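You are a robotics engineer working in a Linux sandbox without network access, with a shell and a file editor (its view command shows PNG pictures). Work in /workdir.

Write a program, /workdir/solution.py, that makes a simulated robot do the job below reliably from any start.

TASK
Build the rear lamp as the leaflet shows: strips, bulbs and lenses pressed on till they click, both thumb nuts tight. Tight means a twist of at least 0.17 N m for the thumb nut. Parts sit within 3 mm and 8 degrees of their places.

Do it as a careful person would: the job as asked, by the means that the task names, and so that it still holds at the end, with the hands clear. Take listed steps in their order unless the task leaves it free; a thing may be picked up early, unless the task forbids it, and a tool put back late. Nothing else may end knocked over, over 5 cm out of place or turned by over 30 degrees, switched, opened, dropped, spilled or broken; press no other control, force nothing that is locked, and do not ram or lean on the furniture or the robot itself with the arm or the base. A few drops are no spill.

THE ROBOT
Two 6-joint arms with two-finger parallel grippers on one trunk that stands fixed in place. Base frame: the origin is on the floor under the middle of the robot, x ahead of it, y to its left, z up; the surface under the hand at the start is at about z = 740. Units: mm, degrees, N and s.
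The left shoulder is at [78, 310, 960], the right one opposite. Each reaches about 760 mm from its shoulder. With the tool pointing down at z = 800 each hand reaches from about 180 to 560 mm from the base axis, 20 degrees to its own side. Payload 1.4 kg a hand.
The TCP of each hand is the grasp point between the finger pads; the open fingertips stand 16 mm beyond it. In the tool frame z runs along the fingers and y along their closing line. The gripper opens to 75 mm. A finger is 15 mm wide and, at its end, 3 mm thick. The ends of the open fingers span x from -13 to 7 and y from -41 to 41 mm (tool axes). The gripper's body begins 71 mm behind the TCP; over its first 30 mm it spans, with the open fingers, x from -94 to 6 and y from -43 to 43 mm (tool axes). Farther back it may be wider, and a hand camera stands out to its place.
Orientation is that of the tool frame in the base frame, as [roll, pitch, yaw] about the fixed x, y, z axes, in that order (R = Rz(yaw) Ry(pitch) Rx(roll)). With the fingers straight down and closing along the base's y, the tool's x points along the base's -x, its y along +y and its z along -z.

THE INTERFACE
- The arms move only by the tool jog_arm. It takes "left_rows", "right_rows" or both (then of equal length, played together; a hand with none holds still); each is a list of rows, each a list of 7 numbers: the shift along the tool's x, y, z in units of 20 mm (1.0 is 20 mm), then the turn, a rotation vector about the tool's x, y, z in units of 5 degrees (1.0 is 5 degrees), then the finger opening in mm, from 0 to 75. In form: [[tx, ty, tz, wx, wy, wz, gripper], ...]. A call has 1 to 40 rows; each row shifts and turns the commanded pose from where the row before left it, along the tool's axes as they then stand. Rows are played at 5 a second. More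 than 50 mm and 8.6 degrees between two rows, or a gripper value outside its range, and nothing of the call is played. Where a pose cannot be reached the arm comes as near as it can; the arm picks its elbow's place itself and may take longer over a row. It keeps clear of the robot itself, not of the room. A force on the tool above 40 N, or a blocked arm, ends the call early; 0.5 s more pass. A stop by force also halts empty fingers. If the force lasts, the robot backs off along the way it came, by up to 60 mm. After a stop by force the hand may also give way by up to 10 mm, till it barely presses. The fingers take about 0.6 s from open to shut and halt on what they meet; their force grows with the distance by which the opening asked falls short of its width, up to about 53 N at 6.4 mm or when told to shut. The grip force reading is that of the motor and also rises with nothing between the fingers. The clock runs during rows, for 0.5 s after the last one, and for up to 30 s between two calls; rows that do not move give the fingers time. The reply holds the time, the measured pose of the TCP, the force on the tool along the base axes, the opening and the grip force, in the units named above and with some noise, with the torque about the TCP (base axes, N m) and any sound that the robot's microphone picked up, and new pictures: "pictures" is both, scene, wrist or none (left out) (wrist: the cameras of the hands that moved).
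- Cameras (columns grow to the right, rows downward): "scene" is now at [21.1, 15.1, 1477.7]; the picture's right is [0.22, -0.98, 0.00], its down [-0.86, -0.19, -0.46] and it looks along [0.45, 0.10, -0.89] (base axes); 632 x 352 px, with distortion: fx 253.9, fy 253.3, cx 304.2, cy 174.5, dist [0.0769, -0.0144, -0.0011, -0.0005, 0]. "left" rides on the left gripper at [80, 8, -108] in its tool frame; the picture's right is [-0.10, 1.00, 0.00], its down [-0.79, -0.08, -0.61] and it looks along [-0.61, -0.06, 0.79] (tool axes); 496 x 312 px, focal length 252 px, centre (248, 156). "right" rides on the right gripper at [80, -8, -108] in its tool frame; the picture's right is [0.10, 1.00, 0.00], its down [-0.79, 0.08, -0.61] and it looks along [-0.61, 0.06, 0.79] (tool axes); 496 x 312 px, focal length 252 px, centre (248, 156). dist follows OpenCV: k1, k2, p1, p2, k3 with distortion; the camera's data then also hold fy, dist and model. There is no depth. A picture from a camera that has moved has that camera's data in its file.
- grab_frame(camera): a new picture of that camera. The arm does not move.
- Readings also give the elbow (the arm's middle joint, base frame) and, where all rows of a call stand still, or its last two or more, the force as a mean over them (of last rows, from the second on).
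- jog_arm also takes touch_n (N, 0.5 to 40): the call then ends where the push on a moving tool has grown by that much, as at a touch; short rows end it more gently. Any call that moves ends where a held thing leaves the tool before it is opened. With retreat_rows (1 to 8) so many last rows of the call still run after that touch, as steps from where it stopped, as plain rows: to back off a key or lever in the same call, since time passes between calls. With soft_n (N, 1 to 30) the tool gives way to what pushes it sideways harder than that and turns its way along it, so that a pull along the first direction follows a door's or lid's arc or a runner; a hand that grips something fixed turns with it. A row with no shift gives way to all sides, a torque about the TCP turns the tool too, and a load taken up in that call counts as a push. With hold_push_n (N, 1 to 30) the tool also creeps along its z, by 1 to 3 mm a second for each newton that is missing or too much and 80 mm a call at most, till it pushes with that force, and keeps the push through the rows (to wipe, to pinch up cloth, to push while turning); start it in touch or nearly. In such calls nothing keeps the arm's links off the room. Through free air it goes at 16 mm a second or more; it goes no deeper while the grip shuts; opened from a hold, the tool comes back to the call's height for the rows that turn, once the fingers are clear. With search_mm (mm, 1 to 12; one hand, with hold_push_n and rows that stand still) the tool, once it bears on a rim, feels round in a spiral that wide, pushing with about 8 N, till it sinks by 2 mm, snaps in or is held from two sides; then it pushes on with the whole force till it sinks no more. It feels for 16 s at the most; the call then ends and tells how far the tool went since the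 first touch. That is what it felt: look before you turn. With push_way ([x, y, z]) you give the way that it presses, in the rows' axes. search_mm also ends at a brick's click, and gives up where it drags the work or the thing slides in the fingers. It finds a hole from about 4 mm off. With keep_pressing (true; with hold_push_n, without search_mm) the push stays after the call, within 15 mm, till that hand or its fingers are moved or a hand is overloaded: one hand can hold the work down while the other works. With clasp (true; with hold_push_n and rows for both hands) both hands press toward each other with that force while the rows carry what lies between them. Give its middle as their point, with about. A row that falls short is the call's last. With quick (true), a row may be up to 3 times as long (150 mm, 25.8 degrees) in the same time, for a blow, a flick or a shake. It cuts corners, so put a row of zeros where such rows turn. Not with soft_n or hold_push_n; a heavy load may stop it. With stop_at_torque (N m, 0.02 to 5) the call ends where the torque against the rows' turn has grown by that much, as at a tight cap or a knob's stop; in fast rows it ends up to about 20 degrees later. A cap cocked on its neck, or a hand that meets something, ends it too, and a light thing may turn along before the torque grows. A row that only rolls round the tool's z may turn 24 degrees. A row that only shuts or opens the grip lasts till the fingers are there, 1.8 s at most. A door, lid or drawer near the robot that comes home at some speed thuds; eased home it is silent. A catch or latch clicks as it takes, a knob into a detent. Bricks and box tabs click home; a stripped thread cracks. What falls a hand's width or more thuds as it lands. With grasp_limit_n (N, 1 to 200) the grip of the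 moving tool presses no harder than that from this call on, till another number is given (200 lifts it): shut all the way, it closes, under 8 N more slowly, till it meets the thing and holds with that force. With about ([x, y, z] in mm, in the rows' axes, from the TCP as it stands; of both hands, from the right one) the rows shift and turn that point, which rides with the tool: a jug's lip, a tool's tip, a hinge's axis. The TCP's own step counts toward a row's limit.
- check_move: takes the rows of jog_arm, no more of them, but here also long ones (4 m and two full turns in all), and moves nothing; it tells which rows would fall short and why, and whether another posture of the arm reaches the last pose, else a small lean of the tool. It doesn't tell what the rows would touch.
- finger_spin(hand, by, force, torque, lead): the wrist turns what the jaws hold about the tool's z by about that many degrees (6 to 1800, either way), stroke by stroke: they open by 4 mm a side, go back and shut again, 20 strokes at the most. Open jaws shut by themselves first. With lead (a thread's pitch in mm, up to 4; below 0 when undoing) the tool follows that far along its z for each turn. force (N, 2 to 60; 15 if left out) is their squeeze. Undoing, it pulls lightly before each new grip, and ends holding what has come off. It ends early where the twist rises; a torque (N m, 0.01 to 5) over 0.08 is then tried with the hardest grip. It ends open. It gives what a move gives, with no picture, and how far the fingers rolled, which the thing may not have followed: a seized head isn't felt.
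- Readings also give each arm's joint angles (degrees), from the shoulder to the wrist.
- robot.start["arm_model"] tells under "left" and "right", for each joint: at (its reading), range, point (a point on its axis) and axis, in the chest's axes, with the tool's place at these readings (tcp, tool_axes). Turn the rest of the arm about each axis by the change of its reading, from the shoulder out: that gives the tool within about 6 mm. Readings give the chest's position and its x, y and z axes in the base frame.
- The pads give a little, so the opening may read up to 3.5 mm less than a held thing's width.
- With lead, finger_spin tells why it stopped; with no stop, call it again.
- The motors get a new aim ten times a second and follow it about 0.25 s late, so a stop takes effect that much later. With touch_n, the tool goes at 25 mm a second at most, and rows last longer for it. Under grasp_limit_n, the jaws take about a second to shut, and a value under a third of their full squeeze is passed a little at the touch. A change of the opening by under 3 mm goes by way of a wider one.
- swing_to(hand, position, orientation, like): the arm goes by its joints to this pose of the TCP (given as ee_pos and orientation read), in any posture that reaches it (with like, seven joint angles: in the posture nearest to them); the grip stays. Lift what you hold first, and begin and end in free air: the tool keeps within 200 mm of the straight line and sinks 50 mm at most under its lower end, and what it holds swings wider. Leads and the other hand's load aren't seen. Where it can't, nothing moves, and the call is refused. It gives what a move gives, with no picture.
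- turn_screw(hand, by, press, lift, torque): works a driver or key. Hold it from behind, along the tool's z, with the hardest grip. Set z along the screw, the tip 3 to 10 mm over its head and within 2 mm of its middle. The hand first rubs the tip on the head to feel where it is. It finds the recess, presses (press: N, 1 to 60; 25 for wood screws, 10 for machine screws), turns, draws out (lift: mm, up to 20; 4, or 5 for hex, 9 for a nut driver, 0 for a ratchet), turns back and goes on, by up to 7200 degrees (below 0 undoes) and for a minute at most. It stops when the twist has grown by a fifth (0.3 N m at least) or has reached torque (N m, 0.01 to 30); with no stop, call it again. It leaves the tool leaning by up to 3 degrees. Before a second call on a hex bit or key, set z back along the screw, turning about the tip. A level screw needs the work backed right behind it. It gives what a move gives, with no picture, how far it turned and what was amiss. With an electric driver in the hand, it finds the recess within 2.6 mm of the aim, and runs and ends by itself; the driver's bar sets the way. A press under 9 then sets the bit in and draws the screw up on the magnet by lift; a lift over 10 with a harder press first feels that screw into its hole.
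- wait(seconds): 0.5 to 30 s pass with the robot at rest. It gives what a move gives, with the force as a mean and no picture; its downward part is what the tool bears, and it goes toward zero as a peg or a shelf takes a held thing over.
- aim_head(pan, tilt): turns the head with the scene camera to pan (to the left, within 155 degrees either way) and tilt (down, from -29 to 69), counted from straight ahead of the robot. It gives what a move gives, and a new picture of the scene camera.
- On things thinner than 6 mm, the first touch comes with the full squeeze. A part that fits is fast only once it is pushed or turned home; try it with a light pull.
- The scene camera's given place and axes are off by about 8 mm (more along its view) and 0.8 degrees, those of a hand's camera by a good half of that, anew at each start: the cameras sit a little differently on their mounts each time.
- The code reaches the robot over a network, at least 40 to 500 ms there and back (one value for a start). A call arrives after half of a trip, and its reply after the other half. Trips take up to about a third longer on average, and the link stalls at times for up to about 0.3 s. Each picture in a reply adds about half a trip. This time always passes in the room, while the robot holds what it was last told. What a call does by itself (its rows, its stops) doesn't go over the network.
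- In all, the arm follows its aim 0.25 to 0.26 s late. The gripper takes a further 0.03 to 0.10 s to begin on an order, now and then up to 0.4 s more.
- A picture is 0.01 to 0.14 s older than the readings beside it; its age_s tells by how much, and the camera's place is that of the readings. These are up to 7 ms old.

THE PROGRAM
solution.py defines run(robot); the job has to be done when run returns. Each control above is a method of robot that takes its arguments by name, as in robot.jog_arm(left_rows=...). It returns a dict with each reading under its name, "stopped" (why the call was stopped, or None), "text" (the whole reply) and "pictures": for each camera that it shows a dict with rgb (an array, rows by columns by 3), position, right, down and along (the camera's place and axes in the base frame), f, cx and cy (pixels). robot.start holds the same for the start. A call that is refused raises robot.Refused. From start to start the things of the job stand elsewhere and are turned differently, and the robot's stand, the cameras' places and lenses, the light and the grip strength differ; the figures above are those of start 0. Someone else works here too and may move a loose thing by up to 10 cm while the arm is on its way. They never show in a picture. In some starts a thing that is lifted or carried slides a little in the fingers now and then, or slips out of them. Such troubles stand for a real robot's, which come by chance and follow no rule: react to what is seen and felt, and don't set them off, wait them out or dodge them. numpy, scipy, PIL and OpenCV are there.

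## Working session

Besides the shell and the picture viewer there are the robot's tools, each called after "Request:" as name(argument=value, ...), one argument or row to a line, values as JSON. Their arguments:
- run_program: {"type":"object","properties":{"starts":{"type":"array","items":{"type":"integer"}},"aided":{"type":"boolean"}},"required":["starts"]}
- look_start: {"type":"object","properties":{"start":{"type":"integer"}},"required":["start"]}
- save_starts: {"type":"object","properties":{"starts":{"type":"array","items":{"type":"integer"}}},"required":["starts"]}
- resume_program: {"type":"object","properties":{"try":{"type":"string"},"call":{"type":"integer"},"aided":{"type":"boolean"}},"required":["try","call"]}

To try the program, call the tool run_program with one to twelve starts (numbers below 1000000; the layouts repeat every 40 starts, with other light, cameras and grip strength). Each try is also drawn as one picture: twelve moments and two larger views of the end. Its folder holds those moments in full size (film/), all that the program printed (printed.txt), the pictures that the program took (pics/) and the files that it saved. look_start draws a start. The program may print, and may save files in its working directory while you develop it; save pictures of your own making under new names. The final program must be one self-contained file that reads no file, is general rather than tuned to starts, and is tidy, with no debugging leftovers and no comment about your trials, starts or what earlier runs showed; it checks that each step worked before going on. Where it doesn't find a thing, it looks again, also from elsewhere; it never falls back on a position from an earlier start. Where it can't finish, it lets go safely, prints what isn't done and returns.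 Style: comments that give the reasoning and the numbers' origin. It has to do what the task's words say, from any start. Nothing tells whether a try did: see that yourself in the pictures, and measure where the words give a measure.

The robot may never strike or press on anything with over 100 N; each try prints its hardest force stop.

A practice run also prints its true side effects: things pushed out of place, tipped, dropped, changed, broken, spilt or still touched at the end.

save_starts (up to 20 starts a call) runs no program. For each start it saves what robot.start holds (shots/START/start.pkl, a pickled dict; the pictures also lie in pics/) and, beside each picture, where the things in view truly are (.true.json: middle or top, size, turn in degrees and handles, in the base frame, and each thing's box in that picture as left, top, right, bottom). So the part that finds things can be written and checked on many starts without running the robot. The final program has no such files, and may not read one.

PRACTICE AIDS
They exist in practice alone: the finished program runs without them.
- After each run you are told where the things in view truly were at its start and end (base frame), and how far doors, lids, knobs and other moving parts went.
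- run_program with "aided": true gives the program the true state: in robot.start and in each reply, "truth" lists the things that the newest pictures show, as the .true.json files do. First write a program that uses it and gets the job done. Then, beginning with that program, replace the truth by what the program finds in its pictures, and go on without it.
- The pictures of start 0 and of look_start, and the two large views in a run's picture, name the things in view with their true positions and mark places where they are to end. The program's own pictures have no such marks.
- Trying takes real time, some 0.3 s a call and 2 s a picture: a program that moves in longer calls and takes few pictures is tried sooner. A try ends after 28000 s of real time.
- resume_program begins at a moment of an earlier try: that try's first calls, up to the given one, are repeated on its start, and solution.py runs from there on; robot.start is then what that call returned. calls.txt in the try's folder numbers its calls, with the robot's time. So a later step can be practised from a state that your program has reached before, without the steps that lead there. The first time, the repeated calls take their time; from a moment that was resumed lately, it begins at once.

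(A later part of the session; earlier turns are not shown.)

View /workdir/v/s0.png

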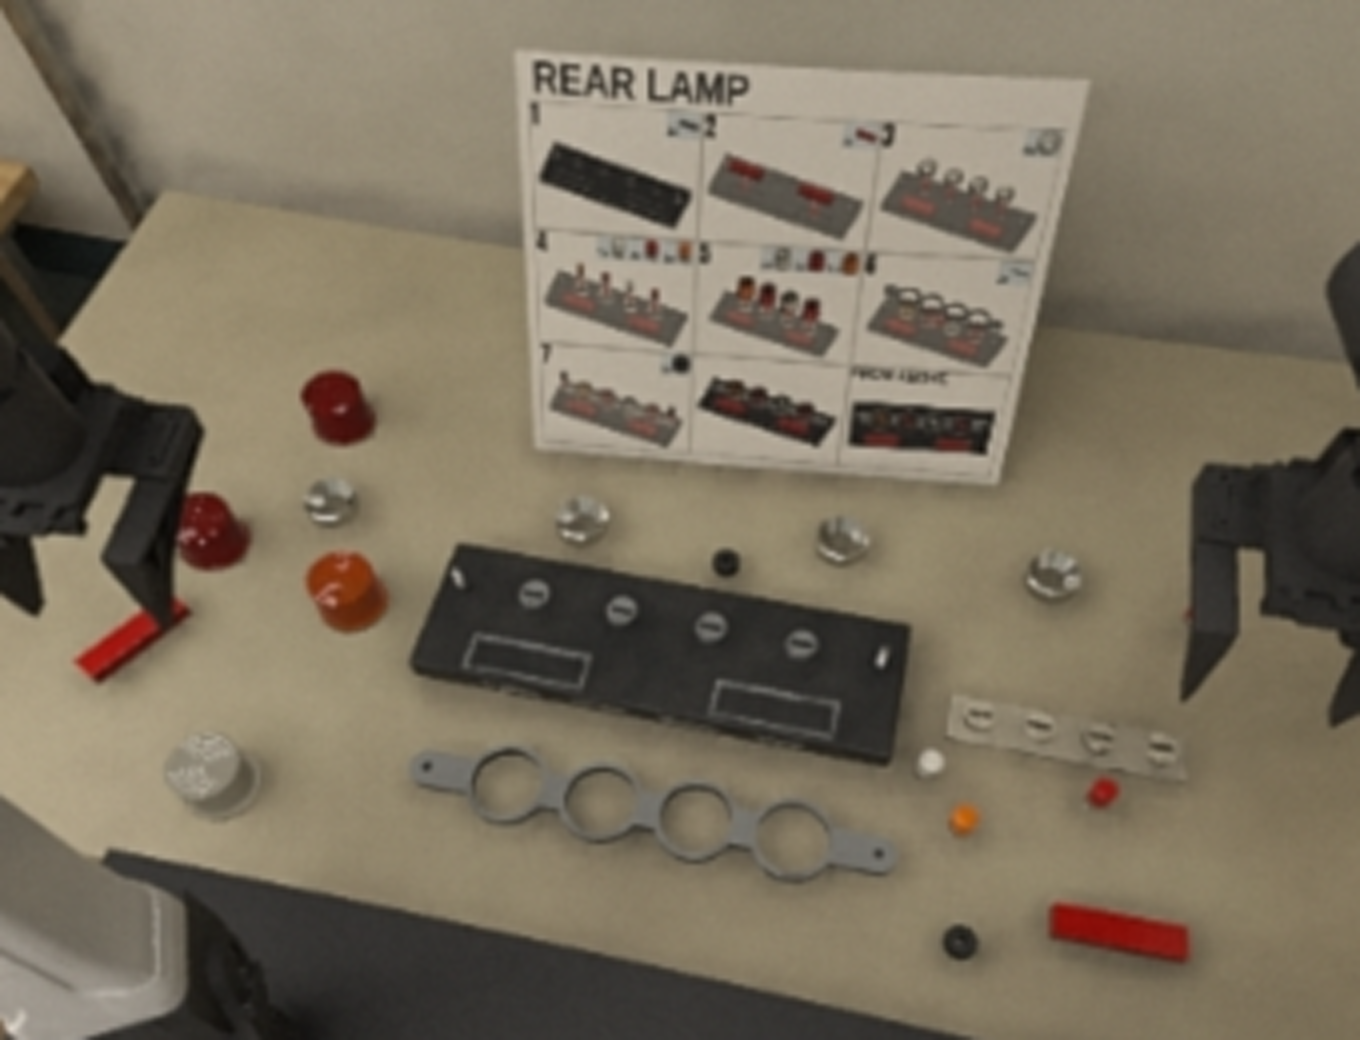

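View /workdir/v/sc0.png

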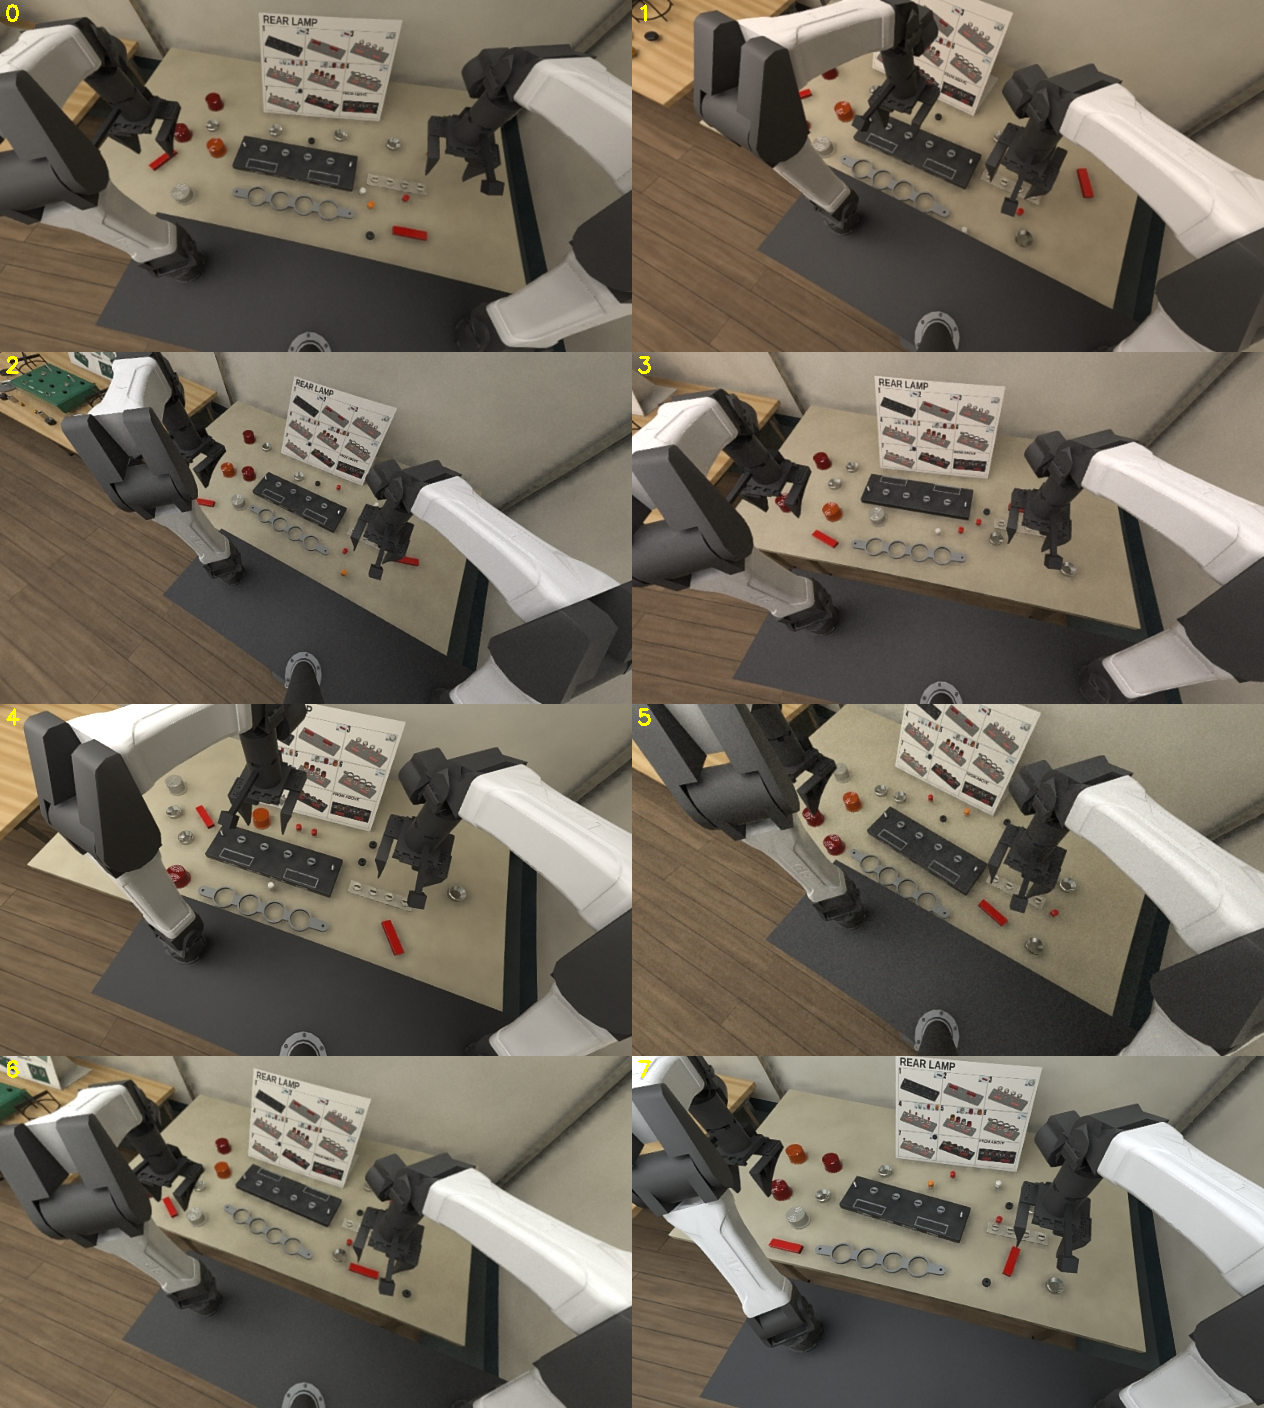

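View /workdir/v/sc24.png

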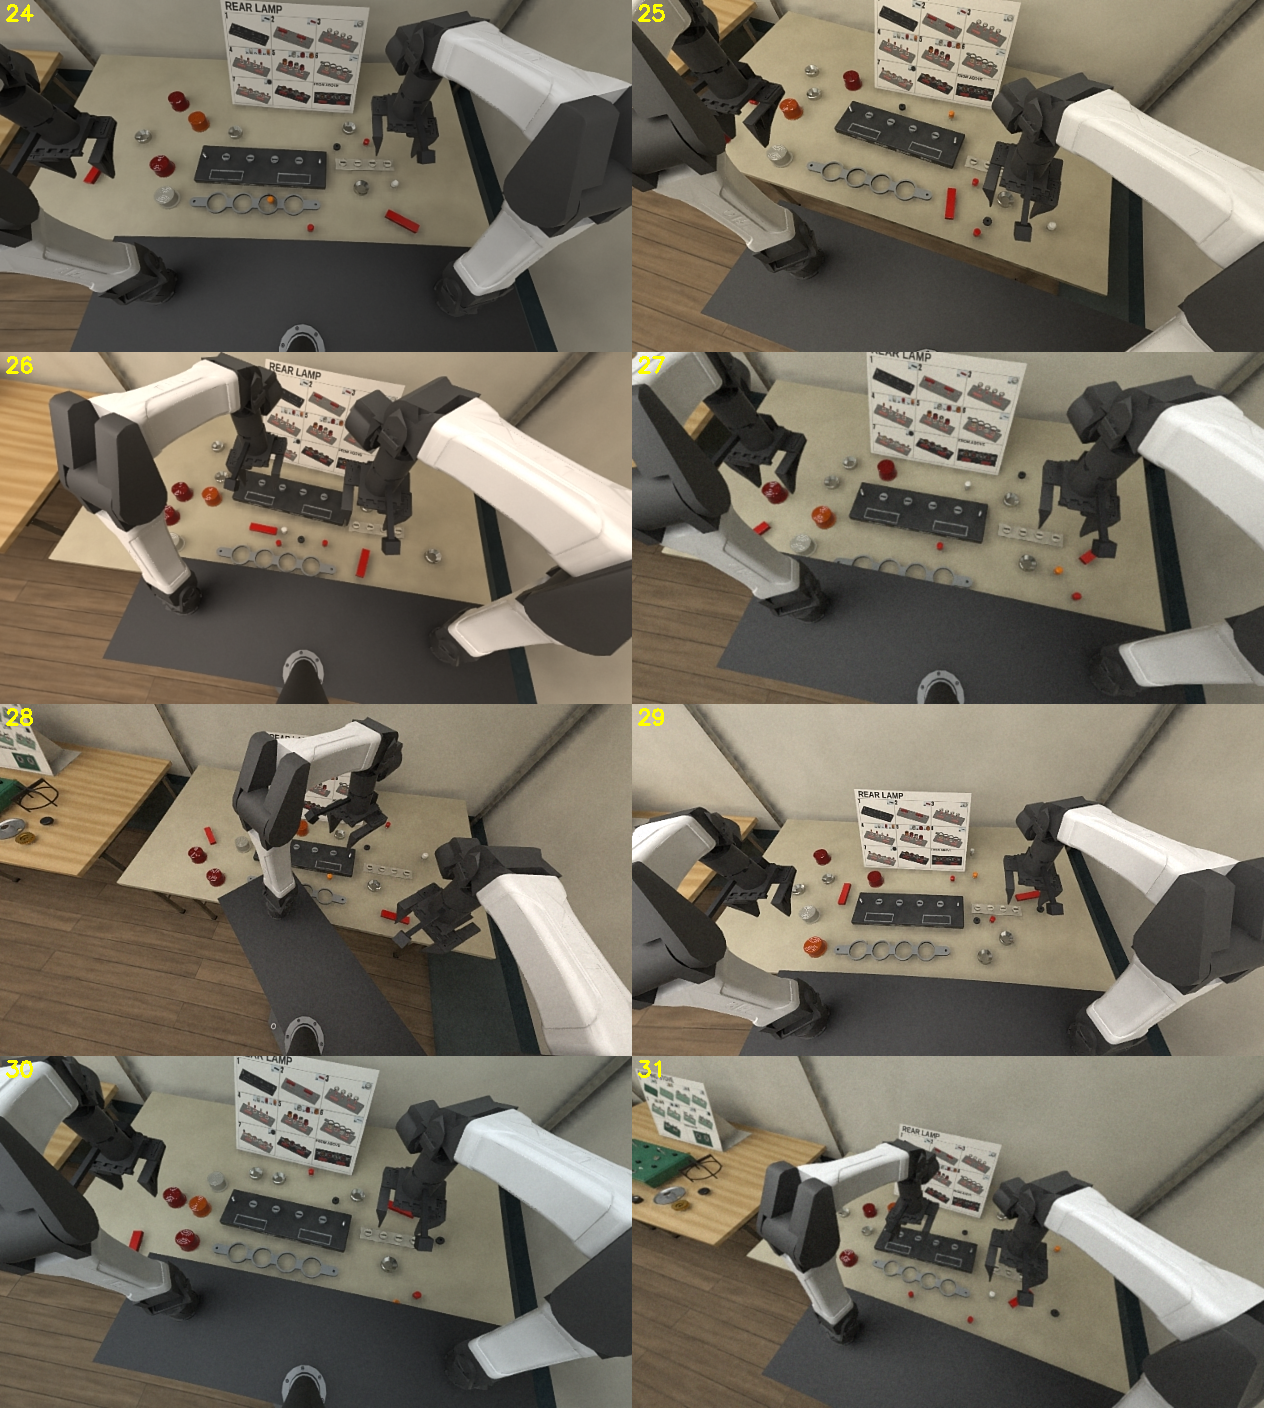

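```bash
cd /workdir; cat > /workdir/lay2.py <<'E'
import json,glob,collections,pickle
import numpy as np
D=collections.defaultdict(list)
for s in range(40):
    T={}
    for f in glob.glob(f'shots/{s}/pics/*.true.json'):
        for t in json.load(open(f))['things']:
            T[(t['name'],tuple(t['centre']))]=t
    for t in T.values():
        D[t['name']].append(t['centre']+[t['tilt'],s]+t['size'])
for k,v in D.items():
    v=np.array(v); print(k,len(v),v.min(0),v.max(0))
for s in range(40):
    st=pickle.load(open(f'shots/{s}/start.pkl','rb'))
    p=st['pictures']
    print(s,st['left_ee_pos'],st['right_ee_pos'],st['chest position'],st['head pan, tilt'],p['scene']['f'],p['left']['f'],p['right']['f'],p['left']['rgb'].shape,p['scene']['rgb'].shape, 'dist' in p['left'], st['arm_model']['left']['point'][0])
E
python3 lay2.py; python3 -c "import matplotlib; print(matplotlib.__version__)"; python3 -c "import torch"; python3 -c "import sklearn"; python3 -c "import mujoco"; pip list 2>/dev/null; which gcc g++ cc
```

```text
lamp housing 40 [272.  94. 764.   0.   0. 390. 124.  49.] [529. 484. 764.   0.  39. 390. 124.  49.]
reflector cup 155 [ 188. -385.  747.    0.    0.   43.   43.   15.] [781. 757. 747.   0.  39.  43.  43.  15.]
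bezel 40 [161.  87. 744.   0.   0. 376.  63.   9.] [561. 378. 744.   0.  39. 376.  63.   9.]
orange bulb 38 [ 200. -401.  757.    0.    0.   18.   18.   34.] [627. 344. 757.   0.  39.  18.  18.  34.]
orange lens 40 [257. 126. 760.   0.   0.  57.  57.  40.] [701. 709. 760.   0.  39.  57.  57.  40.]
red bulb 79 [ 217. -387.  757.    0.    0.   18.   18.   34.] [643. 412. 763.   0.  39.  18.  18.  34.]
red lens 77 [-81. 249. 760.   0.   0.  57.  57.  40.] [677. 787. 760.   0.  39.  57.  57.  40.]
white bulb 39 [ 186. -384.  757.    0.    0.   18.   18.   34.] [697. 284. 763.   0.  39.  18.  18.  34.]
clear lens 40 [ 88. 141. 760.   0.   0.  57.  57.  40.] [637. 709. 760.   0.  39.  57.  57.  40.]
thumb nut 51 [ 198. -335.  747.    0.    0.   23.   23.   15.] [727. 476. 747.   0.  39.  23.  23.  15.]
reflex strip 41 [  -4. -209.  747.    0.    0.   90.   24.   14.] [512. 785. 747.   0.  39.  90.  24.  14.]
0 [277.0, 444.5, 962.0] [361.1, -221.4, 962.3] [-0.2, 0.0, 960.0] [12.6, 62.3] 253.9 252.4 252.4 (312, 496, 3) (352, 632, 3) False [60.0, 300.0, -40.9]
1 [287.8, 271.2, 962.2] [273.0, -13.7, 962.6] [0.1, 0.1, 960.0] [27.5, 65.2] 267.3 252.4 252.4 (312, 496, 3) (352, 632, 3) False [60.0, 300.0, -40.9]
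2 [213.5, 510.1, 1014.6] [272.3, -20.3, 962.6] [0.1, -0.1, 959.9] [30.2, 62.3] 207.2 252.4 252.4 (312, 496, 3) (352, 632, 3) False [60.0, 300.0, -40.9]
3 [270.3, 449.3, 964.6] [305.4, -134.0, 963.4] [0.1, 0.0, 960.2] [11.3, 61.2] 244.7 252.4 252.4 (312, 496, 3) (352, 632, 3) False [60.0, 300.0, -40.9]
4 [325.7, 222.0, 1003.4] [322.1, -84.2, 963.0] [0.1, -0.1, 960.1] [19.9, 63.8] 281.7 252.4 252.4 (312, 496, 3) (352, 632, 3) False [60.0, 300.0, -40.9]
5 [194.7, 523.0, 992.8] [273.1, 6.1, 962.7] [0.0, -0.1, 960.0] [30.7, 65.3] 252.1 252.4 252.4 (312, 496, 3) (352, 632, 3) False [60.0, 300.0, -40.9]
6 [239.1, 485.0, 961.8] [267.8, -55.8, 963.4] [0.0, 0.1, 960.1] [21.3, 60.8] 240.6 252.4 252.4 (312, 496, 3) (352, 632, 3) False [60.0, 300.0, -40.9]
7 [311.5, 547.0, 951.7] [310.7, -123.6, 986.5] [0.0, -0.1, 959.9] [13.8, 59.8] 279.6 252.4 252.4 (312, 496, 3) (352, 632, 3) False [60.0, 300.0, -40.9]
8 [279.7, 433.4, 960.4] [366.7, -212.9, 962.7] [0.0, 0.1, 959.8] [13.0, 60.0] 288.8 252.4 252.4 (312, 496, 3) (352, 632, 3) False [60.0, 300.0, -40.9]
9 [254.0, 473.7, 961.8] [319.9, -98.9, 962.5] [0.0, -0.1, 959.9] [16.1, 67.6] 218.0 252.4 252.4 (312, 496, 3) (352, 632, 3) False [60.0, 300.0, -40.9]
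10 [224.6, 502.4, 962.1] [272.5, -30.3, 962.3] [0.0, -0.1, 960.0] [11.7, 60.9] 206.9 252.4 252.4 (312, 496, 3) (352, 632, 3) False [60.0, 300.0, -40.9]
11 [224.6, 500.7, 961.8] [270.9, -39.3, 985.4] [0.0, 0.1, 959.9] [21.0, 64.8] 260.4 252.4 252.4 (312, 496, 3) (352, 632, 3) False [60.0, 300.0, -40.9]
12 [229.5, 495.0, 962.0] [260.5, -84.2, 1016.7] [-0.1, 0.0, 960.0] [18.2, 61.5] 284.9 252.4 252.4 (312, 496, 3) (352, 632, 3) False [60.0, 300.0, -40.9]
13 [281.2, 436.7, 961.9] [303.9, -138.8, 963.3] [0.2, -0.0, 960.0] [14.6, 62.6] 221.7 252.4 252.4 (312, 496, 3) (352, 632, 3) False [60.0, 300.0, -40.9]
14 [256.7, 465.2, 961.6] [309.2, -125.9, 992.6] [0.0, -0.0, 960.0] [39.3, 61.1] 211.1 252.4 252.4 (312, 496, 3) (352, 632, 3) False [60.0, 300.0, -40.9]
15 [300.4, 394.8, 993.1] [306.7, -248.9, 963.2] [0.1, -0.1, 960.1] [15.1, 60.9] 219.8 252.4 252.4 (312, 496, 3) (352, 632, 3) False [60.0, 300.0, -40.9]
16 [267.6, 457.2, 961.5] [304.9, -137.4, 962.2] [-0.2, -0.0, 960.0] [14.8, 61.6] 283.6 252.4 252.4 (312, 496, 3) (352, 632, 3) False [60.0, 300.0, -40.9]
17 [211.3, 511.5, 992.4] [269.0, -45.0, 962.4] [-0.0, 0.1, 959.9] [32.8, 63.1] 213.6 252.4 252.4 (312, 496, 3) (352, 632, 3) False [60.0, 300.0, -40.9]
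18 [250.6, 479.3, 961.9] [315.5, -108.9, 962.7] [0.2, -0.1, 960.1] [16.2, 63.5] 237.8 252.4 252.4 (312, 496, 3) (352, 632, 3) False [60.0, 300.0, -40.9]
19 [303.0, 142.5, 962.1] [307.5, -131.7, 997.4] [0.0, -0.1, 960.1] [17.0, 61.6] 211.1 252.4 252.4 (312, 496, 3) (352, 632, 3) False [60.0, 300.0, -40.9]
20 [278.0, 184.5, 1008.4] [320.9, -94.7, 962.2] [-0.0, 0.2, 959.9] [19.0, 64.7] 262.4 252.4 252.4 (312, 496, 3) (352, 632, 3) False [60.0, 300.0, -40.9]
21 [222.8, 506.4, 1005.9] [268.7, -51.8, 962.3] [-0.1, 0.0, 960.0] [24.4, 64.4] 260.5 252.4 252.4 (312, 496, 3) (352, 632, 3) False [60.0, 300.0, -40.9]
22 [264.8, 458.7, 961.5] [312.5, -117.2, 962.7] [-0.0, 0.0, 959.9] [14.1, 60.7] 218.6 252.4 252.4 (312, 496, 3) (352, 632, 3) False [60.0, 300.0, -40.9]
23 [268.4, 449.4, 961.7] [339.0, -202.9, 962.3] [0.1, 0.1, 960.0] [36.1, 56.8] 214.1 252.4 252.4 (312, 496, 3) (352, 632, 3) False [60.0, 300.0, -40.9]
24 [270.1, 452.6, 962.0] [344.0, -194.6, 962.5] [0.1, -0.2, 960.0] [2.8, 63.3] 265.7 252.4 252.4 (312, 496, 3) (352, 632, 3) False [60.0, 300.0, -40.9]
25 [226.9, 499.1, 988.1] [267.2, -60.7, 962.2] [-0.0, -0.1, 960.0] [18.6, 61.1] 281.8 252.4 252.4 (312, 496, 3) (352, 632, 3) False [60.0, 300.0, -40.9]
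26 [351.8, 180.4, 963.4] [256.4, -96.0, 1021.0] [0.1, 0.0, 959.9] [8.4, 64.6] 243.8 252.4 252.4 (312, 496, 3) (352, 632, 3) False [60.0, 300.0, -40.9]
27 [276.7, 441.1, 961.4] [286.3, -171.1, 990.2] [-0.1, 0.2, 960.2] [12.4, 65.5] 279.2 252.4 252.4 (312, 496, 3) (352, 632, 3) False [60.0, 300.0, -40.9]
28 [297.8, 342.9, 988.0] [269.2, 50.0, 962.5] [-0.0, -0.1, 959.8] [56.1, 60.7] 219.4 252.4 252.4 (312, 496, 3) (352, 632, 3) False [60.0, 300.0, -40.9]
29 [274.2, 447.9, 961.8] [342.4, -196.6, 962.4] [-0.2, 0.2, 960.0] [3.1, 54.7] 222.9 252.4 252.4 (312, 496, 3) (352, 632, 3) False [60.0, 300.0, -40.9]
30 [276.2, 443.3, 967.1] [303.2, -139.7, 962.2] [-0.1, -0.4, 959.8] [12.5, 65.1] 261.1 252.4 252.4 (312, 496, 3) (352, 632, 3) False [60.0, 300.0, -40.9]
31 [327.3, 220.0, 962.5] [268.5, -52.5, 997.7] [0.0, 0.0, 959.9] [19.0, 54.7] 217.0 252.4 252.4 (312, 496, 3) (352, 632, 3) False [60.0, 300.0, -40.9]
32 [275.9, 438.2, 958.2] [304.2, -137.4, 962.1] [0.0, 0.0, 959.9] [13.8, 66.0] 239.8 252.4 252.4 (312, 496, 3) (352, 632, 3) False [60.0, 300.0, -40.9]
33 [224.6, 496.7, 1001.7] [267.4, -59.7, 962.2] [0.1, 0.1, 960.0] [26.9, 61.6] 276.4 252.4 252.4 (312, 496, 3) (352, 632, 3) False [60.0, 300.0, -40.9]
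34 [243.8, 484.8, 961.9] [320.3, -96.4, 962.4] [0.0, 0.2, 960.0] [15.2, 59.5] 270.6 252.4 252.4 (312, 496, 3) (352, 632, 3) False [60.0, 300.0, -40.9]
35 [264.7, 453.5, 997.7] [342.8, -195.6, 962.5] [-0.1, -0.0, 960.2] [23.5, 66.6] 233.3 252.4 252.4 (312, 496, 3) (352, 632, 3) False [60.0, 300.0, -40.9]
36 [249.5, 478.1, 962.2] [304.7, -136.7, 962.4] [-0.1, 0.1, 960.0] [18.3, 60.5] 223.7 252.4 252.4 (312, 496, 3) (352, 632, 3) False [60.0, 300.0, -40.9]
37 [265.7, 454.1, 960.7] [307.5, -131.1, 962.2] [-0.2, -0.0, 960.0] [15.8, 62.9] 263.4 252.4 252.4 (312, 496, 3) (352, 632, 3) False [60.0, 300.0, -40.9]
38 [232.5, 496.3, 962.8] [319.1, -99.8, 962.3] [0.1, -0.1, 959.9] [16.7, 62.2] 219.9 252.4 252.4 (312, 496, 3) (352, 632, 3) False [60.0, 300.0, -40.9]
39 [249.3, 477.1, 1003.2] [311.1, -122.1, 962.7] [-0.1, 0.0, 959.8] [21.9, 63.0] 208.9 252.4 252.4 (312, 496, 3) (352, 632, 3) False [60.0, 300.0, -40.9]Traceback (most recent call last):
  File "<string>", line 1, in <module>
    import matplotlib; print(matplotlib.__version__)
    ^^^^^^^^^^^^^^^^^
ModuleNotFoundError: No module named 'matplotlib'
Traceback (most recent call last):
  File "<string>", line 1, in <module>
    import torch
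ModuleNotFoundError: No module named 'torch'
Traceback (most recent call last):
  File "<string>", line 1, in <module>
    import sklearn
ModuleNotFoundError: No module named 'sklearn'
which: no gcc in (/usr/local/sbin:/usr/local/bin:/usr/sbin:/usr/bin:/sbin:/bin)
which: no g++ in (/usr/local/sbin:/usr/local/bin:/usr/sbin:/usr/bin:/sbin:/bin)
which: no cc in (/usr/local/sbin:/usr/local/bin:/usr/sbin:/usr/bin:/sbin:/bin)
```

```bash
cd /workdir; mkdir -p dev; cat > dev/base0.py <<'E'
import numpy as np, cv2, json, pickle
from scipy.spatial.transform import Rotation as Rot
np.set_printoptions(precision=2,suppress=True,linewidth=160)
DOWN=np.diag([-1.,1,-1])
def Rz(a): return Rot.from_euler('z',a,degrees=True).as_matrix()
def Ry(a): return Rot.from_euler('y',a,degrees=True).as_matrix()
def Rx(a): return Rot.from_euler('x',a,degrees=True).as_matrix()
class Arm:
    def __init__(s,robot,side):
        s.r=robot;s.side=side;s.last=robot.start
        s.p,s.R=s.pose(); s.g=s.last[side+'_opening']
    def pose(s):
        return np.array(s.last[s.side+'_ee_pos'],float),Rot.from_euler('xyz',s.last[s.side+'_orientation'],degrees=True).as_matrix()
    def rows(s,p,R,g,step=30,turn=7,n=None):
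        p=np.array(p,float)
        rv=Rot.from_matrix(s.R.T@R).as_rotvec()
        if n is None: n=int(max(1,np.ceil(np.linalg.norm(p-s.p)/step),np.ceil(np.degrees(np.linalg.norm(rv))/turn)))
        rows=[];Rc=s.R.copy()
        for i in range(n):
            rows.append([*(Rc.T@(p-s.p)/n/20),*(np.degrees(rv)/n/5),g])
            Rc=Rc@Rot.from_rotvec(rv/n).as_matrix()
        return [[float(v) for v in r] for r in rows]
    def move(s,p,R=None,g=None,step=30,turn=7,still=0,**kw):
        R=s.R if R is None else R; g=s.g if g is None else g
        rows=s.rows(p,R,g,step,turn)+[[0,0,0,0,0,0,g]]*still
        while rows:
            k=dict(kw)
            if len(rows)>40: k.pop('pictures',None)
            s.last=s.r.jog_arm(**{s.side+'_rows':rows[:40]},**k); rows=rows[40:]
        s.p=np.array(p,float);s.R=R;s.g=g
        pp,RR=s.pose()
        print(s.side,'t',s.last['t'],'cmd',s.p,'err',pp-s.p,'rot',Rot.from_matrix(RR@R.T).as_rotvec(degrees=True),'F',s.last[s.side+'_force'],'op',s.last[s.side+'_opening'],s.last[s.side+'_grip_force'],'stop',s.last['stopped'])
        return s.last
E
cat dev/base0.py - > solution.py <<'E'
def run(robot):
    print(robot.start.keys())
    print(robot.start.get('truth'))
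    print([a for a in dir(robot) if not a.startswith('_')])
    L=Arm(robot,'left');R=Arm(robot,'right')
    r=L.move([435,150,880],DOWN,pictures='wrist')
    print(r['text']); print(r.keys()); print(r.get('truth'))
    L.move([435,150,830],DOWN,pictures='wrist')
    L.move([435,250,830],DOWN,pictures='wrist')
    L.move([560,150,900],Ry(-35)@DOWN,pictures='wrist')
    L.move([580,150,980],Ry(-35)@DOWN,pictures='wrist')
    L.move([580,60,900],Ry(-35)@DOWN,pictures='wrist')
    L.move([400,150,900],DOWN)
    L.move([290,150,810],DOWN,pictures='wrist')
    L.move([330,150,830],Ry(-30)@DOWN,pictures='wrist')
    L.move([400,420,900],DOWN)
    L.move([425,420,815],DOWN,pictures='wrist')
    L.move([520,470,830],DOWN)
    L.move([520,470,790],DOWN,pictures='wrist')
    L.move([400,470,850],DOWN)
    L.move([357,574,790],DOWN,pictures='wrist')
    L.move([252,453,850],DOWN)
    L.move([252,453,810],DOWN,pictures='wrist')
    L.move([200,550,950],DOWN)
    R.move([375,-73,900],DOWN)
    R.move([375,-73,810],DOWN,pictures='wrist')
    R.move([350,-85,800],DOWN,pictures='wrist')
    R.move([379,-198,805],Ry(-30)@DOWN,pictures='wrist')
    R.move([260,-110,830],DOWN)
    R.move([260,-110,790],DOWN,pictures='wrist')
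    R.move([200,-450,950],DOWN,pictures='scene')
    print(robot.check_move(right_rows=[[-10,0,0,0,0,0,75],[-10,0,0,0,0,0,75],[-10,0,0,0,0,0,75]]))
E
```

```text
(no output)
```

Request:
run_program(
  starts=[0],
  aided=true,
)

```text
start 0: the program ran to its end; ended at 44 s after 26 calls; force stops 0; side effects: none; picture: runs/004_start0/film.png
truly, at the start (base frame, mm): lamp housing middle [435.0, 150.0, 764.0], turned -90.0 degrees; reflector cup middle [550.0, 251.0, 747.0], turned -39.0 degrees; reflector cup middle [522.0, 471.0, 747.0], turned 138.0 degrees; reflector cup middle [577.0, -154.0, 747.0], turned -86.0 degrees; reflector cup middle [578.0, 25.0, 747.0], turned 146.0 degrees; bezel middle [299.0, 129.0, 744.0], turned 91.0 degrees; orange bulb middle [336.0, -102.0, 757.0], turned 132.0 degrees; orange lens middle [431.0, 419.0, 760.0], turned -159.0 degrees; red bulb middle [556.0, -266.0, 757.0], turned -157.0 degrees; red lens middle [618.0, 500.0, 760.0], turned -163.0 degrees; white bulb middle [375.0, -73.0, 757.0], turned 111.0 degrees; clear lens middle [252.0, 453.0, 760.0], turned 125.0 degrees; red bulb middle [379.0, -198.0, 757.0], turned -54.0 degrees; red lens middle [463.0, 556.0, 760.0], turned 178.0 degrees; thumb nut middle [533.0, 118.0, 747.0], turned 91.0 degrees; reflex strip middle [357.0, 574.0, 747.0], turned 152.0 degrees
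truly, at the end (base frame, mm): lamp housing middle [435.0, 150.0, 764.0], turned -90.0 degrees; reflector cup middle [550.0, 251.0, 747.0], turned -39.0 degrees; reflector cup middle [522.0, 471.0, 747.0], turned 138.0 degrees; reflector cup middle [577.0, -154.0, 747.0], turned -86.0 degrees; reflector cup middle [578.0, 25.0, 747.0], turned 146.0 degrees; bezel middle [299.0, 129.0, 744.0], turned 91.0 degrees; orange bulb middle [336.0, -102.0, 757.0], turned 132.0 degrees; orange lens middle [431.0, 419.0, 760.0], turned -159.0 degrees; red bulb middle [556.0, -266.0, 757.0], turned -157.0 degrees; red lens middle [618.0, 500.0, 760.0], turned -163.0 degrees; white bulb middle [375.0, -73.0, 757.0], turned 111.0 degrees; clear lens middle [252.0, 453.0, 760.0], turned 125.0 degrees; red bulb middle [379.0, -198.0, 757.0], turned -54.0 degrees; red lens middle [463.0, 556.0, 760.0], turned 178.0 degrees; thumb nut middle [533.0, 118.0, 747.0], turned 91.0 degrees; reflex strip middle [357.0, 574.0, 747.0], turned 152.0 degrees
 posture reaches the last pose from here)', 'right hand would fall short': 'row 2, 3 (row 2: joint 4 at its end (1 is at the shoulder); short by 147.0 mm and 0.0 degrees; no clear posture reaches the last pose from here)', 'truth': [{'name': 'lamp housing', 'centre': [435.0, 150.0, 764.0], 'size': [390.0, 124.0, 49.0], 'yaw': -90.0, 'tilt': 0, 'foot_top_z': [740.0, 789.0]}, {'name': 'reflector cup', 'centre': [550.0, 251.0, 747.0], 'size': [43.0, 43.0, 15.0], 'yaw': -39.0, 'tilt': 0, 'foot_top_z': [740.0, 755.0]}, {'name': 'reflector cup', 'centre': [522.0, 471.0, 747.0], 'size': [43.0, 43.0, 15.0], 'yaw': 138.0, 'tilt': 0, 'foot_top_z': [740.0, 755.0]}, {'name': 'reflector cup', 'centre': [577.0, -154.0, 747.0], 'size': [43.0, 43.0, 15.0],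 'yaw': -86.0, 'tilt': 0, 'foot_top_z': [740.0, 755.0]}, {'name': 'reflector cup', 'centre': [578.0, 25.0, 747.0], 'size': [43.0, 43.0, 15.0], 'yaw': 146.0, 'tilt': 0, 'foot_top_z': [740.0, 755.0]}, {'name': 'bezel', 'centre': [299.0, 129.0, 744.0], 'size': [376.0, 63.0, 9.0], 'yaw': 91.0, 'tilt': 0, 'foot_top_z': [740.0, 749.0]}, {'name': 'orange bulb', 'centre': [336.0, -102.0, 757.0], 'size': [18.0, 18.0, 34.0], 'yaw': 132.0, 'tilt': 0, 'foot_top_z': [740.0, 774.0]}, {'name': 'orange lens', 'centre': [431.0, 419.0, 760.0], 'size': [57.0, 57.0, 40.0], 'yaw': -159.0, 'tilt': 0, 'foot_top_z': [740.0, 780.0]}, {'name': 'red bulb', 'centre': [556.0, -266.0, 757.0], 'size': [18.0, 18.0, 34.0], 'yaw': -157.0, 'tilt': 0, 'foot_top_z': [740.0, 774.0]}, {'name': 'red lens', 'centre': [618.0, 500.0, 760.0], 'size': [57.0, 57.0, 40.0], 'yaw': -163.0, 'tilt': 0, 'foot_top_z': [740.0, 780.0]}, {'name': 'white bulb', 'centre': [375.0, -73.0, 757.0], 'size': [18.0, 18.0, 34.0], 'yaw': 111.0, 'tilt': 0, 'foot_top_z': [740.0, 774.0]}, {'name': 'clear lens', 'centre': [252.0, 453.0, 760.0], 'size': [57.0, 57.0, 40.0], 'yaw': 125.0, 'tilt': 0, 'foot_top_z': [740.0, 780.0]}, {'name': 'red bulb', 'centre': [379.0, -198.0, 757.0], 'size': [18.0, 18.0, 34.0], 'yaw': -54.0, 'tilt': 0, 'foot_top_z': [740.0, 774.0]}, {'name': 'red lens', 'centre': [463.0, 556.0, 760.0], 'size': [57.0, 57.0, 40.0], 'yaw': 178.0, 'tilt': 0, 'foot_top_z': [740.0, 780.0]}, {'name': 'thumb nut', 'centre': [533.0, 118.0, 747.0], 'size': [23.0, 23.0, 15.0], 'yaw': 91.0, 'tilt': 0, 'foot_top_z': [740.0, 755.0]}, {'name': 'reflex strip', 'centre': [357.0, 574.0, 747.0], 'size': [90.0, 24.0, 14.0], 'yaw': 152.0, 'tilt': 0, 'foot_top_z': [740.0, 754.0]}], 'pictures': {}}
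```

```bash
cd /workdir; ls -R runs/004_start0 | head -100; cut -c1-900 runs/004_start0/printed.txt; cat runs/004_start0/calls.txt | cut -c1-200 | head
```

```text
runs/004_start0:
calls.txt
film
film.png
pics
printed.txt
solution.py

runs/004_start0/film:
00_0s.png
01_6s.png
02_11s.png
03_11s.png
04_16s.png
05_22s.png
06_29s.png
07_35s.png
08_41s.png
09_41s.png
10_44s.png
11_44s.png

runs/004_start0/pics:
000_left.json
000_left.png
000_right.json
000_right.png
000_scene.json
000_scene.png
001_left.json
001_left.png
002_left.json
002_left.png
003_left.json
003_left.png
005_left.json
005_left.png
006_left.json
006_left.png
007_left.json
007_left.png
010_left.json
010_left.png
011_left.json
011_left.png
014_left.json
014_left.png
017_left.json
017_left.png
019_left.json
019_left.png
022_left.json
022_left.png
025_right.json
025_right.png
027_right.json
027_right.png
028_right.json
028_right.png
030_right.json
030_right.png
032_scene.json
032_scene.png
dict_keys(['stopped', 'text', 't', 'left_ee_pos', 'left_orientation', 'left_force', 'left_wrist_torque', 'left_opening', 'left_grip_force', 'left_joint angles', 'left_elbow', 'right_ee_pos', 'right_orientation', 'right_force', 'right_wrist_torque', 'right_opening', 'right_grip_force', 'right_joint angles', 'right_elbow', 'chest position', 'chest axes', 'head pan, tilt', 'truth', 'pictures', 'arm_model'])
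[{'name': 'lamp housing', 'centre': [435.0, 150.0, 764.0], 'size': [390.0, 124.0, 49.0], 'yaw': -90.0, 'tilt': 0, 'foot_top_z': [740.0, 789.0]}, {'name': 'reflector cup', 'centre': [550.0, 251.0, 747.0], 'size': [43.0, 43.0, 15.0], 'yaw': -39.0, 'tilt': 0, 'foot_top_z': [740.0, 755.0]}, {'name': 'reflector cup', 'centre': [522.0, 471.0, 747.0], 'size': [43.0, 43.0, 15.0], 'yaw': 138.0, 'tilt': 0, 'foot_top_z': [740.0, 755.0]}, {'name': 'reflector cup', 'centre': [577.0, -154.0, 747.0], 'size': [43.0, 43.0, 15.0], 'yaw': -86.0, 'tilt': 0, 'foot_top_z': [740.0, 755.0]}, {'name': 'reflector cup', 'centre': [578.0, 25.0, 747.0], 'size': [43.0, 43.0, 15.0], 'yaw': 146.0, 'tilt': 0, 'foot_top_z': [740.0, 755.0]}, {'name': 'bezel', 'centre': [299.0, 129.0, 744.0], 'size': [376.0, 63.0, 9.0], 'yaw': 91.0, 'tilt': 0, 'foot_top_z': [740.0, 749.0]}, {'name': 'orange bulb', 'centre': [336.0, -102.0,
['Refused', 'start']
left t 3.0 cmd [435. 150. 880.] err [0.2 1.2 1. ] rot [-0.1  0.  -0.2] F [-4.2, 0.9, 0.2] op 75.0 0.0 stop None
t: 3.0
left_ee_pos: [435.2, 151.2, 881.0]
left_orientation: [-179.9, 0.0, 179.8]
left_force: [-4.2, 0.9, 0.2]
left_wrist_torque: [0.02, -0.04, -0.05]
left_opening: 75.0
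left_grip_force: 0.0
left_joint angles: [19.5, 41.6, 0.0, 70.5, 67.9, 89.9, 19.4]
left_elbow: [244.0, 234.9, 1158.2]
right_ee_pos: [361.1, -221.4, 962.3]
right_orientation: [179.8, 0.0, -179.9]
right_force: [0.4, 0.7, 0.1]
right_wrist_torque: [0.03, -0.01, 0.0]
right_opening: 75.0
right_grip_force: 0.1
right_joint angles: [12.8, 18.0, 0.0, 87.7, 74.3, 89.8, 12.7]
right_elbow: [159.0, -277.1, 1211.0]
left joints allow a turn about the tool's z of: [140.0, -100.0]
chest position: [-0.2, 0.0, 960.0]
chest axes: [[1.0, 0.0, 0.0], [0.0, 1.0, 0.0], [0.0, 0.0, 1.0]]
head pan, tilt: [12.6, 62.3]
dict_keys(['stopped', 'text', 't', 'left_ee_pos', 'left_orientation', 'left_force', 'left_wrist_torque', 'left_opening', 'left_grip_force', 'left_joint angles', 'left_elbow', 'right_ee_pos', 'right_orientation', 'right_force', 'right_wrist_torque', 'right_opening', 'right_grip_force', 'right_joint angles', 'right_elbow', "left joints allow a turn about the tool's z of", 'chest position', 'chest axes', 'head pan, tilt', 'truth', 'pictures'])
[{'name': 'lamp housing', 'centre': [435.0, 150.0, 764.0], 'size': [390.0, 124.0, 49.0], 'yaw': -90.0, 'tilt': 0, 'foot_top_z': [740.0, 789.0]}, {'name': 'reflector cup', 'centre': [550.0, 251.0, 747.0], 'size': [43.0, 43.0, 15.0], 'yaw': -39.0, 'tilt': 0, 'foot_top_z': [740.0, 755.0]}, {'name': 'reflector cup', 'centre': [522.0, 471.0, 747.0], 'size': [43.0, 43.0, 15.0], 'yaw': 138.0, 'tilt': 0, 'foot_top_z': [740.0, 755.0]}, {'name': 'reflector cup', 'centre': [577.0, -154.0, 747.0], 'size': [43.0, 43.0, 15.0], 'yaw': -86.0, 'tilt': 0, 'foot_top_z': [740.0, 755.0]}, {'name': 'reflector cup', 'centre': [578.0, 25.0, 747.0], 'size': [43.0, 43.0, 15.0], 'yaw': 146.0, 'tilt': 0, 'foot_top_z': [740.0, 755.0]}, {'name': 'bezel', 'centre': [299.0, 129.0, 744.0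], 'size': [376.0, 63.0, 9.0], 'yaw': 91.0, 'tilt': 0, 'foot_top_z': [740.0, 749.0]}, {'name': 'orange bulb', 'centre': [336.0, -102.0,
left t 4.2 cmd [435. 150. 830.] err [-0.7  0.2  0.4] rot [-0.1 -0.1 -0.1] F [2.9, -0.5, -0.7] op 75.0 0.0 stop None
left t 5.7 cmd [435. 250. 830.] err [-1.8  0.6  0.5] rot [0.1 0.2 0.1] F [0.5, -0.8, -1.0] op 75.0 0.0 stop None
left t 7.7 cmd [560. 150. 900.] err [-0.2  0.1  0.9] rot [-0.08  0.1   0.04] F [-0.8, 0.5, -0.2] op 75.0 0.0 stop None
left t 9.1 cmd [580. 150. 980.] err [-1.3 -1.   0.1] rot [-0.08 -0.    0.34] F [-7.0, 3.8, -2.1] op 75.0 0.0 stop None
left t 10.8 cmd [580.  60. 900.] err [-0.8 -0.3  1. ] rot [-0.08  0.2   0.04] F [-7.6, 3.9, -2.0] op 75.0 0.0 stop None
left t 13.0 cmd [400. 150. 900.] err [0.5 1.8 0.8] rot [-0.1 -0.3  0.1] F [5.0, -1.0, 0.3] op 75.0 0.0 stop None
left t 14.7 cmd [290. 150. 810.] err [1.  1.  1.2] rot [-0.1 -0.3 -0.1] F [2.3, -0.5, -0.9] op 75.0 0.1 stop None
left t 16.4 cmd [330. 150. 830.] err [ 0.3 -0.1 -1.1] rot [-0.17  0.2   0.1 ] F [2.7, -1.7, -0.7] op 75.0 0.1 stop None
left t 19.2 cmd [400. 420. 900.] err [ 0.2 -0.1  2.7] rot [-0.3 -0.3  0.2] F [-3.9, -1.3, -0.4] op 75.0 0.1 stop None
left t 20.5 cmd [425. 420. 815.] err [-0.7  1.   0.4] rot [-0.3 -0.3 -0. ] F [-1.4, 0.1, 0.9] op 75.0 0.1 stop None
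left t 22.1 cmd [520. 470. 830.] err [-4.9 -2.8  1.9] rot [-0.1 -0.8  0.2] F [-0.5, 0.3, 0.6] op 75.0 0.0 stop None
left t 23.2 cmd [520. 470. 790.] err [-5.8 -2.5 -1.3] rot [-0.2 -0.3  0.2] F [6.8, 3.7, -0.9] op 75.0 0.1 stop None
left t 24.9 cmd [400. 470. 850.] err [-4.7 -3.3 -2.6] rot [-0.3 -0.1  0.2] F [4.2, 1.7, -0.4] op 75.0 0.0 stop None
left t 26.6 cmd [357. 574. 790.] err [-6.1 -2.6 -0.9] rot [-0.1 -0.1  0.2] F [-3.6, -3.6, 0.8] op 75.0 0.1 stop None
left t 28.6 cmd [252. 453. 850.] err [-7.  -3.2 -1.5] rot [ 0.  -0.2  0. ] F [1.5, 1.2, -0.5] op 75.0 0.1 stop None
left t 29.6 cmd [252. 453. 810.] err [-6.7 -3.8 -0.7] rot [ 0.  -0.2  0. ] F [-0.1, 0.3, 1.6] op 75.0 0.1 stop None
left t 31.6 cmd [200. 550. 950.] err [-8.  -1.9 -2.8] rot [0.  0.  0.2] F [-1.9, -2.4, -0.9] op 75.0 0.0 stop None
right t 33.5 cmd [375. -73. 900.] err [-1.8  0.2  2.5] rot [0.3 0.1 0.3] F [-4.7, -2.3, -1.1] op 75.0 0.0 stop None
right t 34.8 cmd [375. -73. 810.] err [-0.4  1.1  1. ] rot [0.4 0.  0.2] F [-1.2, -1.2, 1.1] op 75.0 0.1 stop None
right t 35.7 cmd [350. -85. 800.] err [-1.7  0.9  0.2] rot [0.3 0.2 0.2] F [3.3, 2.3, -1.0] op 75.0 0.1 stop None
right t 37.5 cmd [ 379. -198.  805.] err [-0.9 -0.4  0.1] rot [ 0.26 -0.   -0.25] F [2.3, 2.1, -1.0] op 75.0 0.0 stop None
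right t 39.5 cmd [ 260. -110.  830.] err [-1.2 -1.3  1.6] rot [ 0.1 -0.2  0.2] F [-1.8, -1.3, 0.9] op 75.0 0.1 stop None
right t 40.5 cmd [ 260. -110.  790.] err [-0.2  0.1  1.8] rot [ 0.1 -0.2  0.2] F [-0.3, -0.6, 1.7] op 75.0 0.1 stop None
right t 43.9 cmd [ 200. -450.  950.] err [-0.4 -1.4  0.3] rot [-0.2  0.  -0.1] F [-1.7, 1.0, -1.9] op 75.0 0.2 stop None
{'stopped': None, 'text': 'right hand would fall short: row 2, 3 (row 2: joint 4 at its end (1 is at the shoulder); short by 147.0 mm and 0.0 degrees; no clear posture reaches the last pose from here)', 'right hand would fall short': 'row 2, 3 (row 2: joint 4 at its end (1 is at the shoulder); short by 147.0 mm and 0.0 degrees; no clear posture reaches the last pose from here)', 'truth': [{'name': 'lamp housing', 'centre': [435.0, 150.0, 764.0], 'size': [390.0, 124.0, 49.0], 'yaw': -90.0, 'tilt': 0, 'foot_top_z': [740.0, 789.0]}, {'name': 'reflector cup', 'centre': [550.0, 251.0, 747.0], 'size': [43.0, 43.0, 15.0], 'yaw': -39.0, 'tilt': 0, 'foot_top_z': [740.0, 755.0]}, {'name': 'reflector cup', 'centre': [522.0, 471.0, 747.0], 'size': [43.0, 43.0, 15.0], 'yaw': 138.0, 'tilt': 0, 'foot_top_z': [740.0, 755.0]}, {'name': 'reflector cup', 'centre': [577.0, -154.0, 747.0], 'size': [43.0, 43.
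1 3.0 s jog_arm
2 4.2 s jog_arm
3 5.7 s jog_arm
4 7.7 s jog_arm
5 9.1 s jog_arm
6 10.8 s jog_arm
7 13.0 s jog_arm
8 14.7 s jog_arm
9 16.4 s jog_arm
10 19.2 s jog_arm
```

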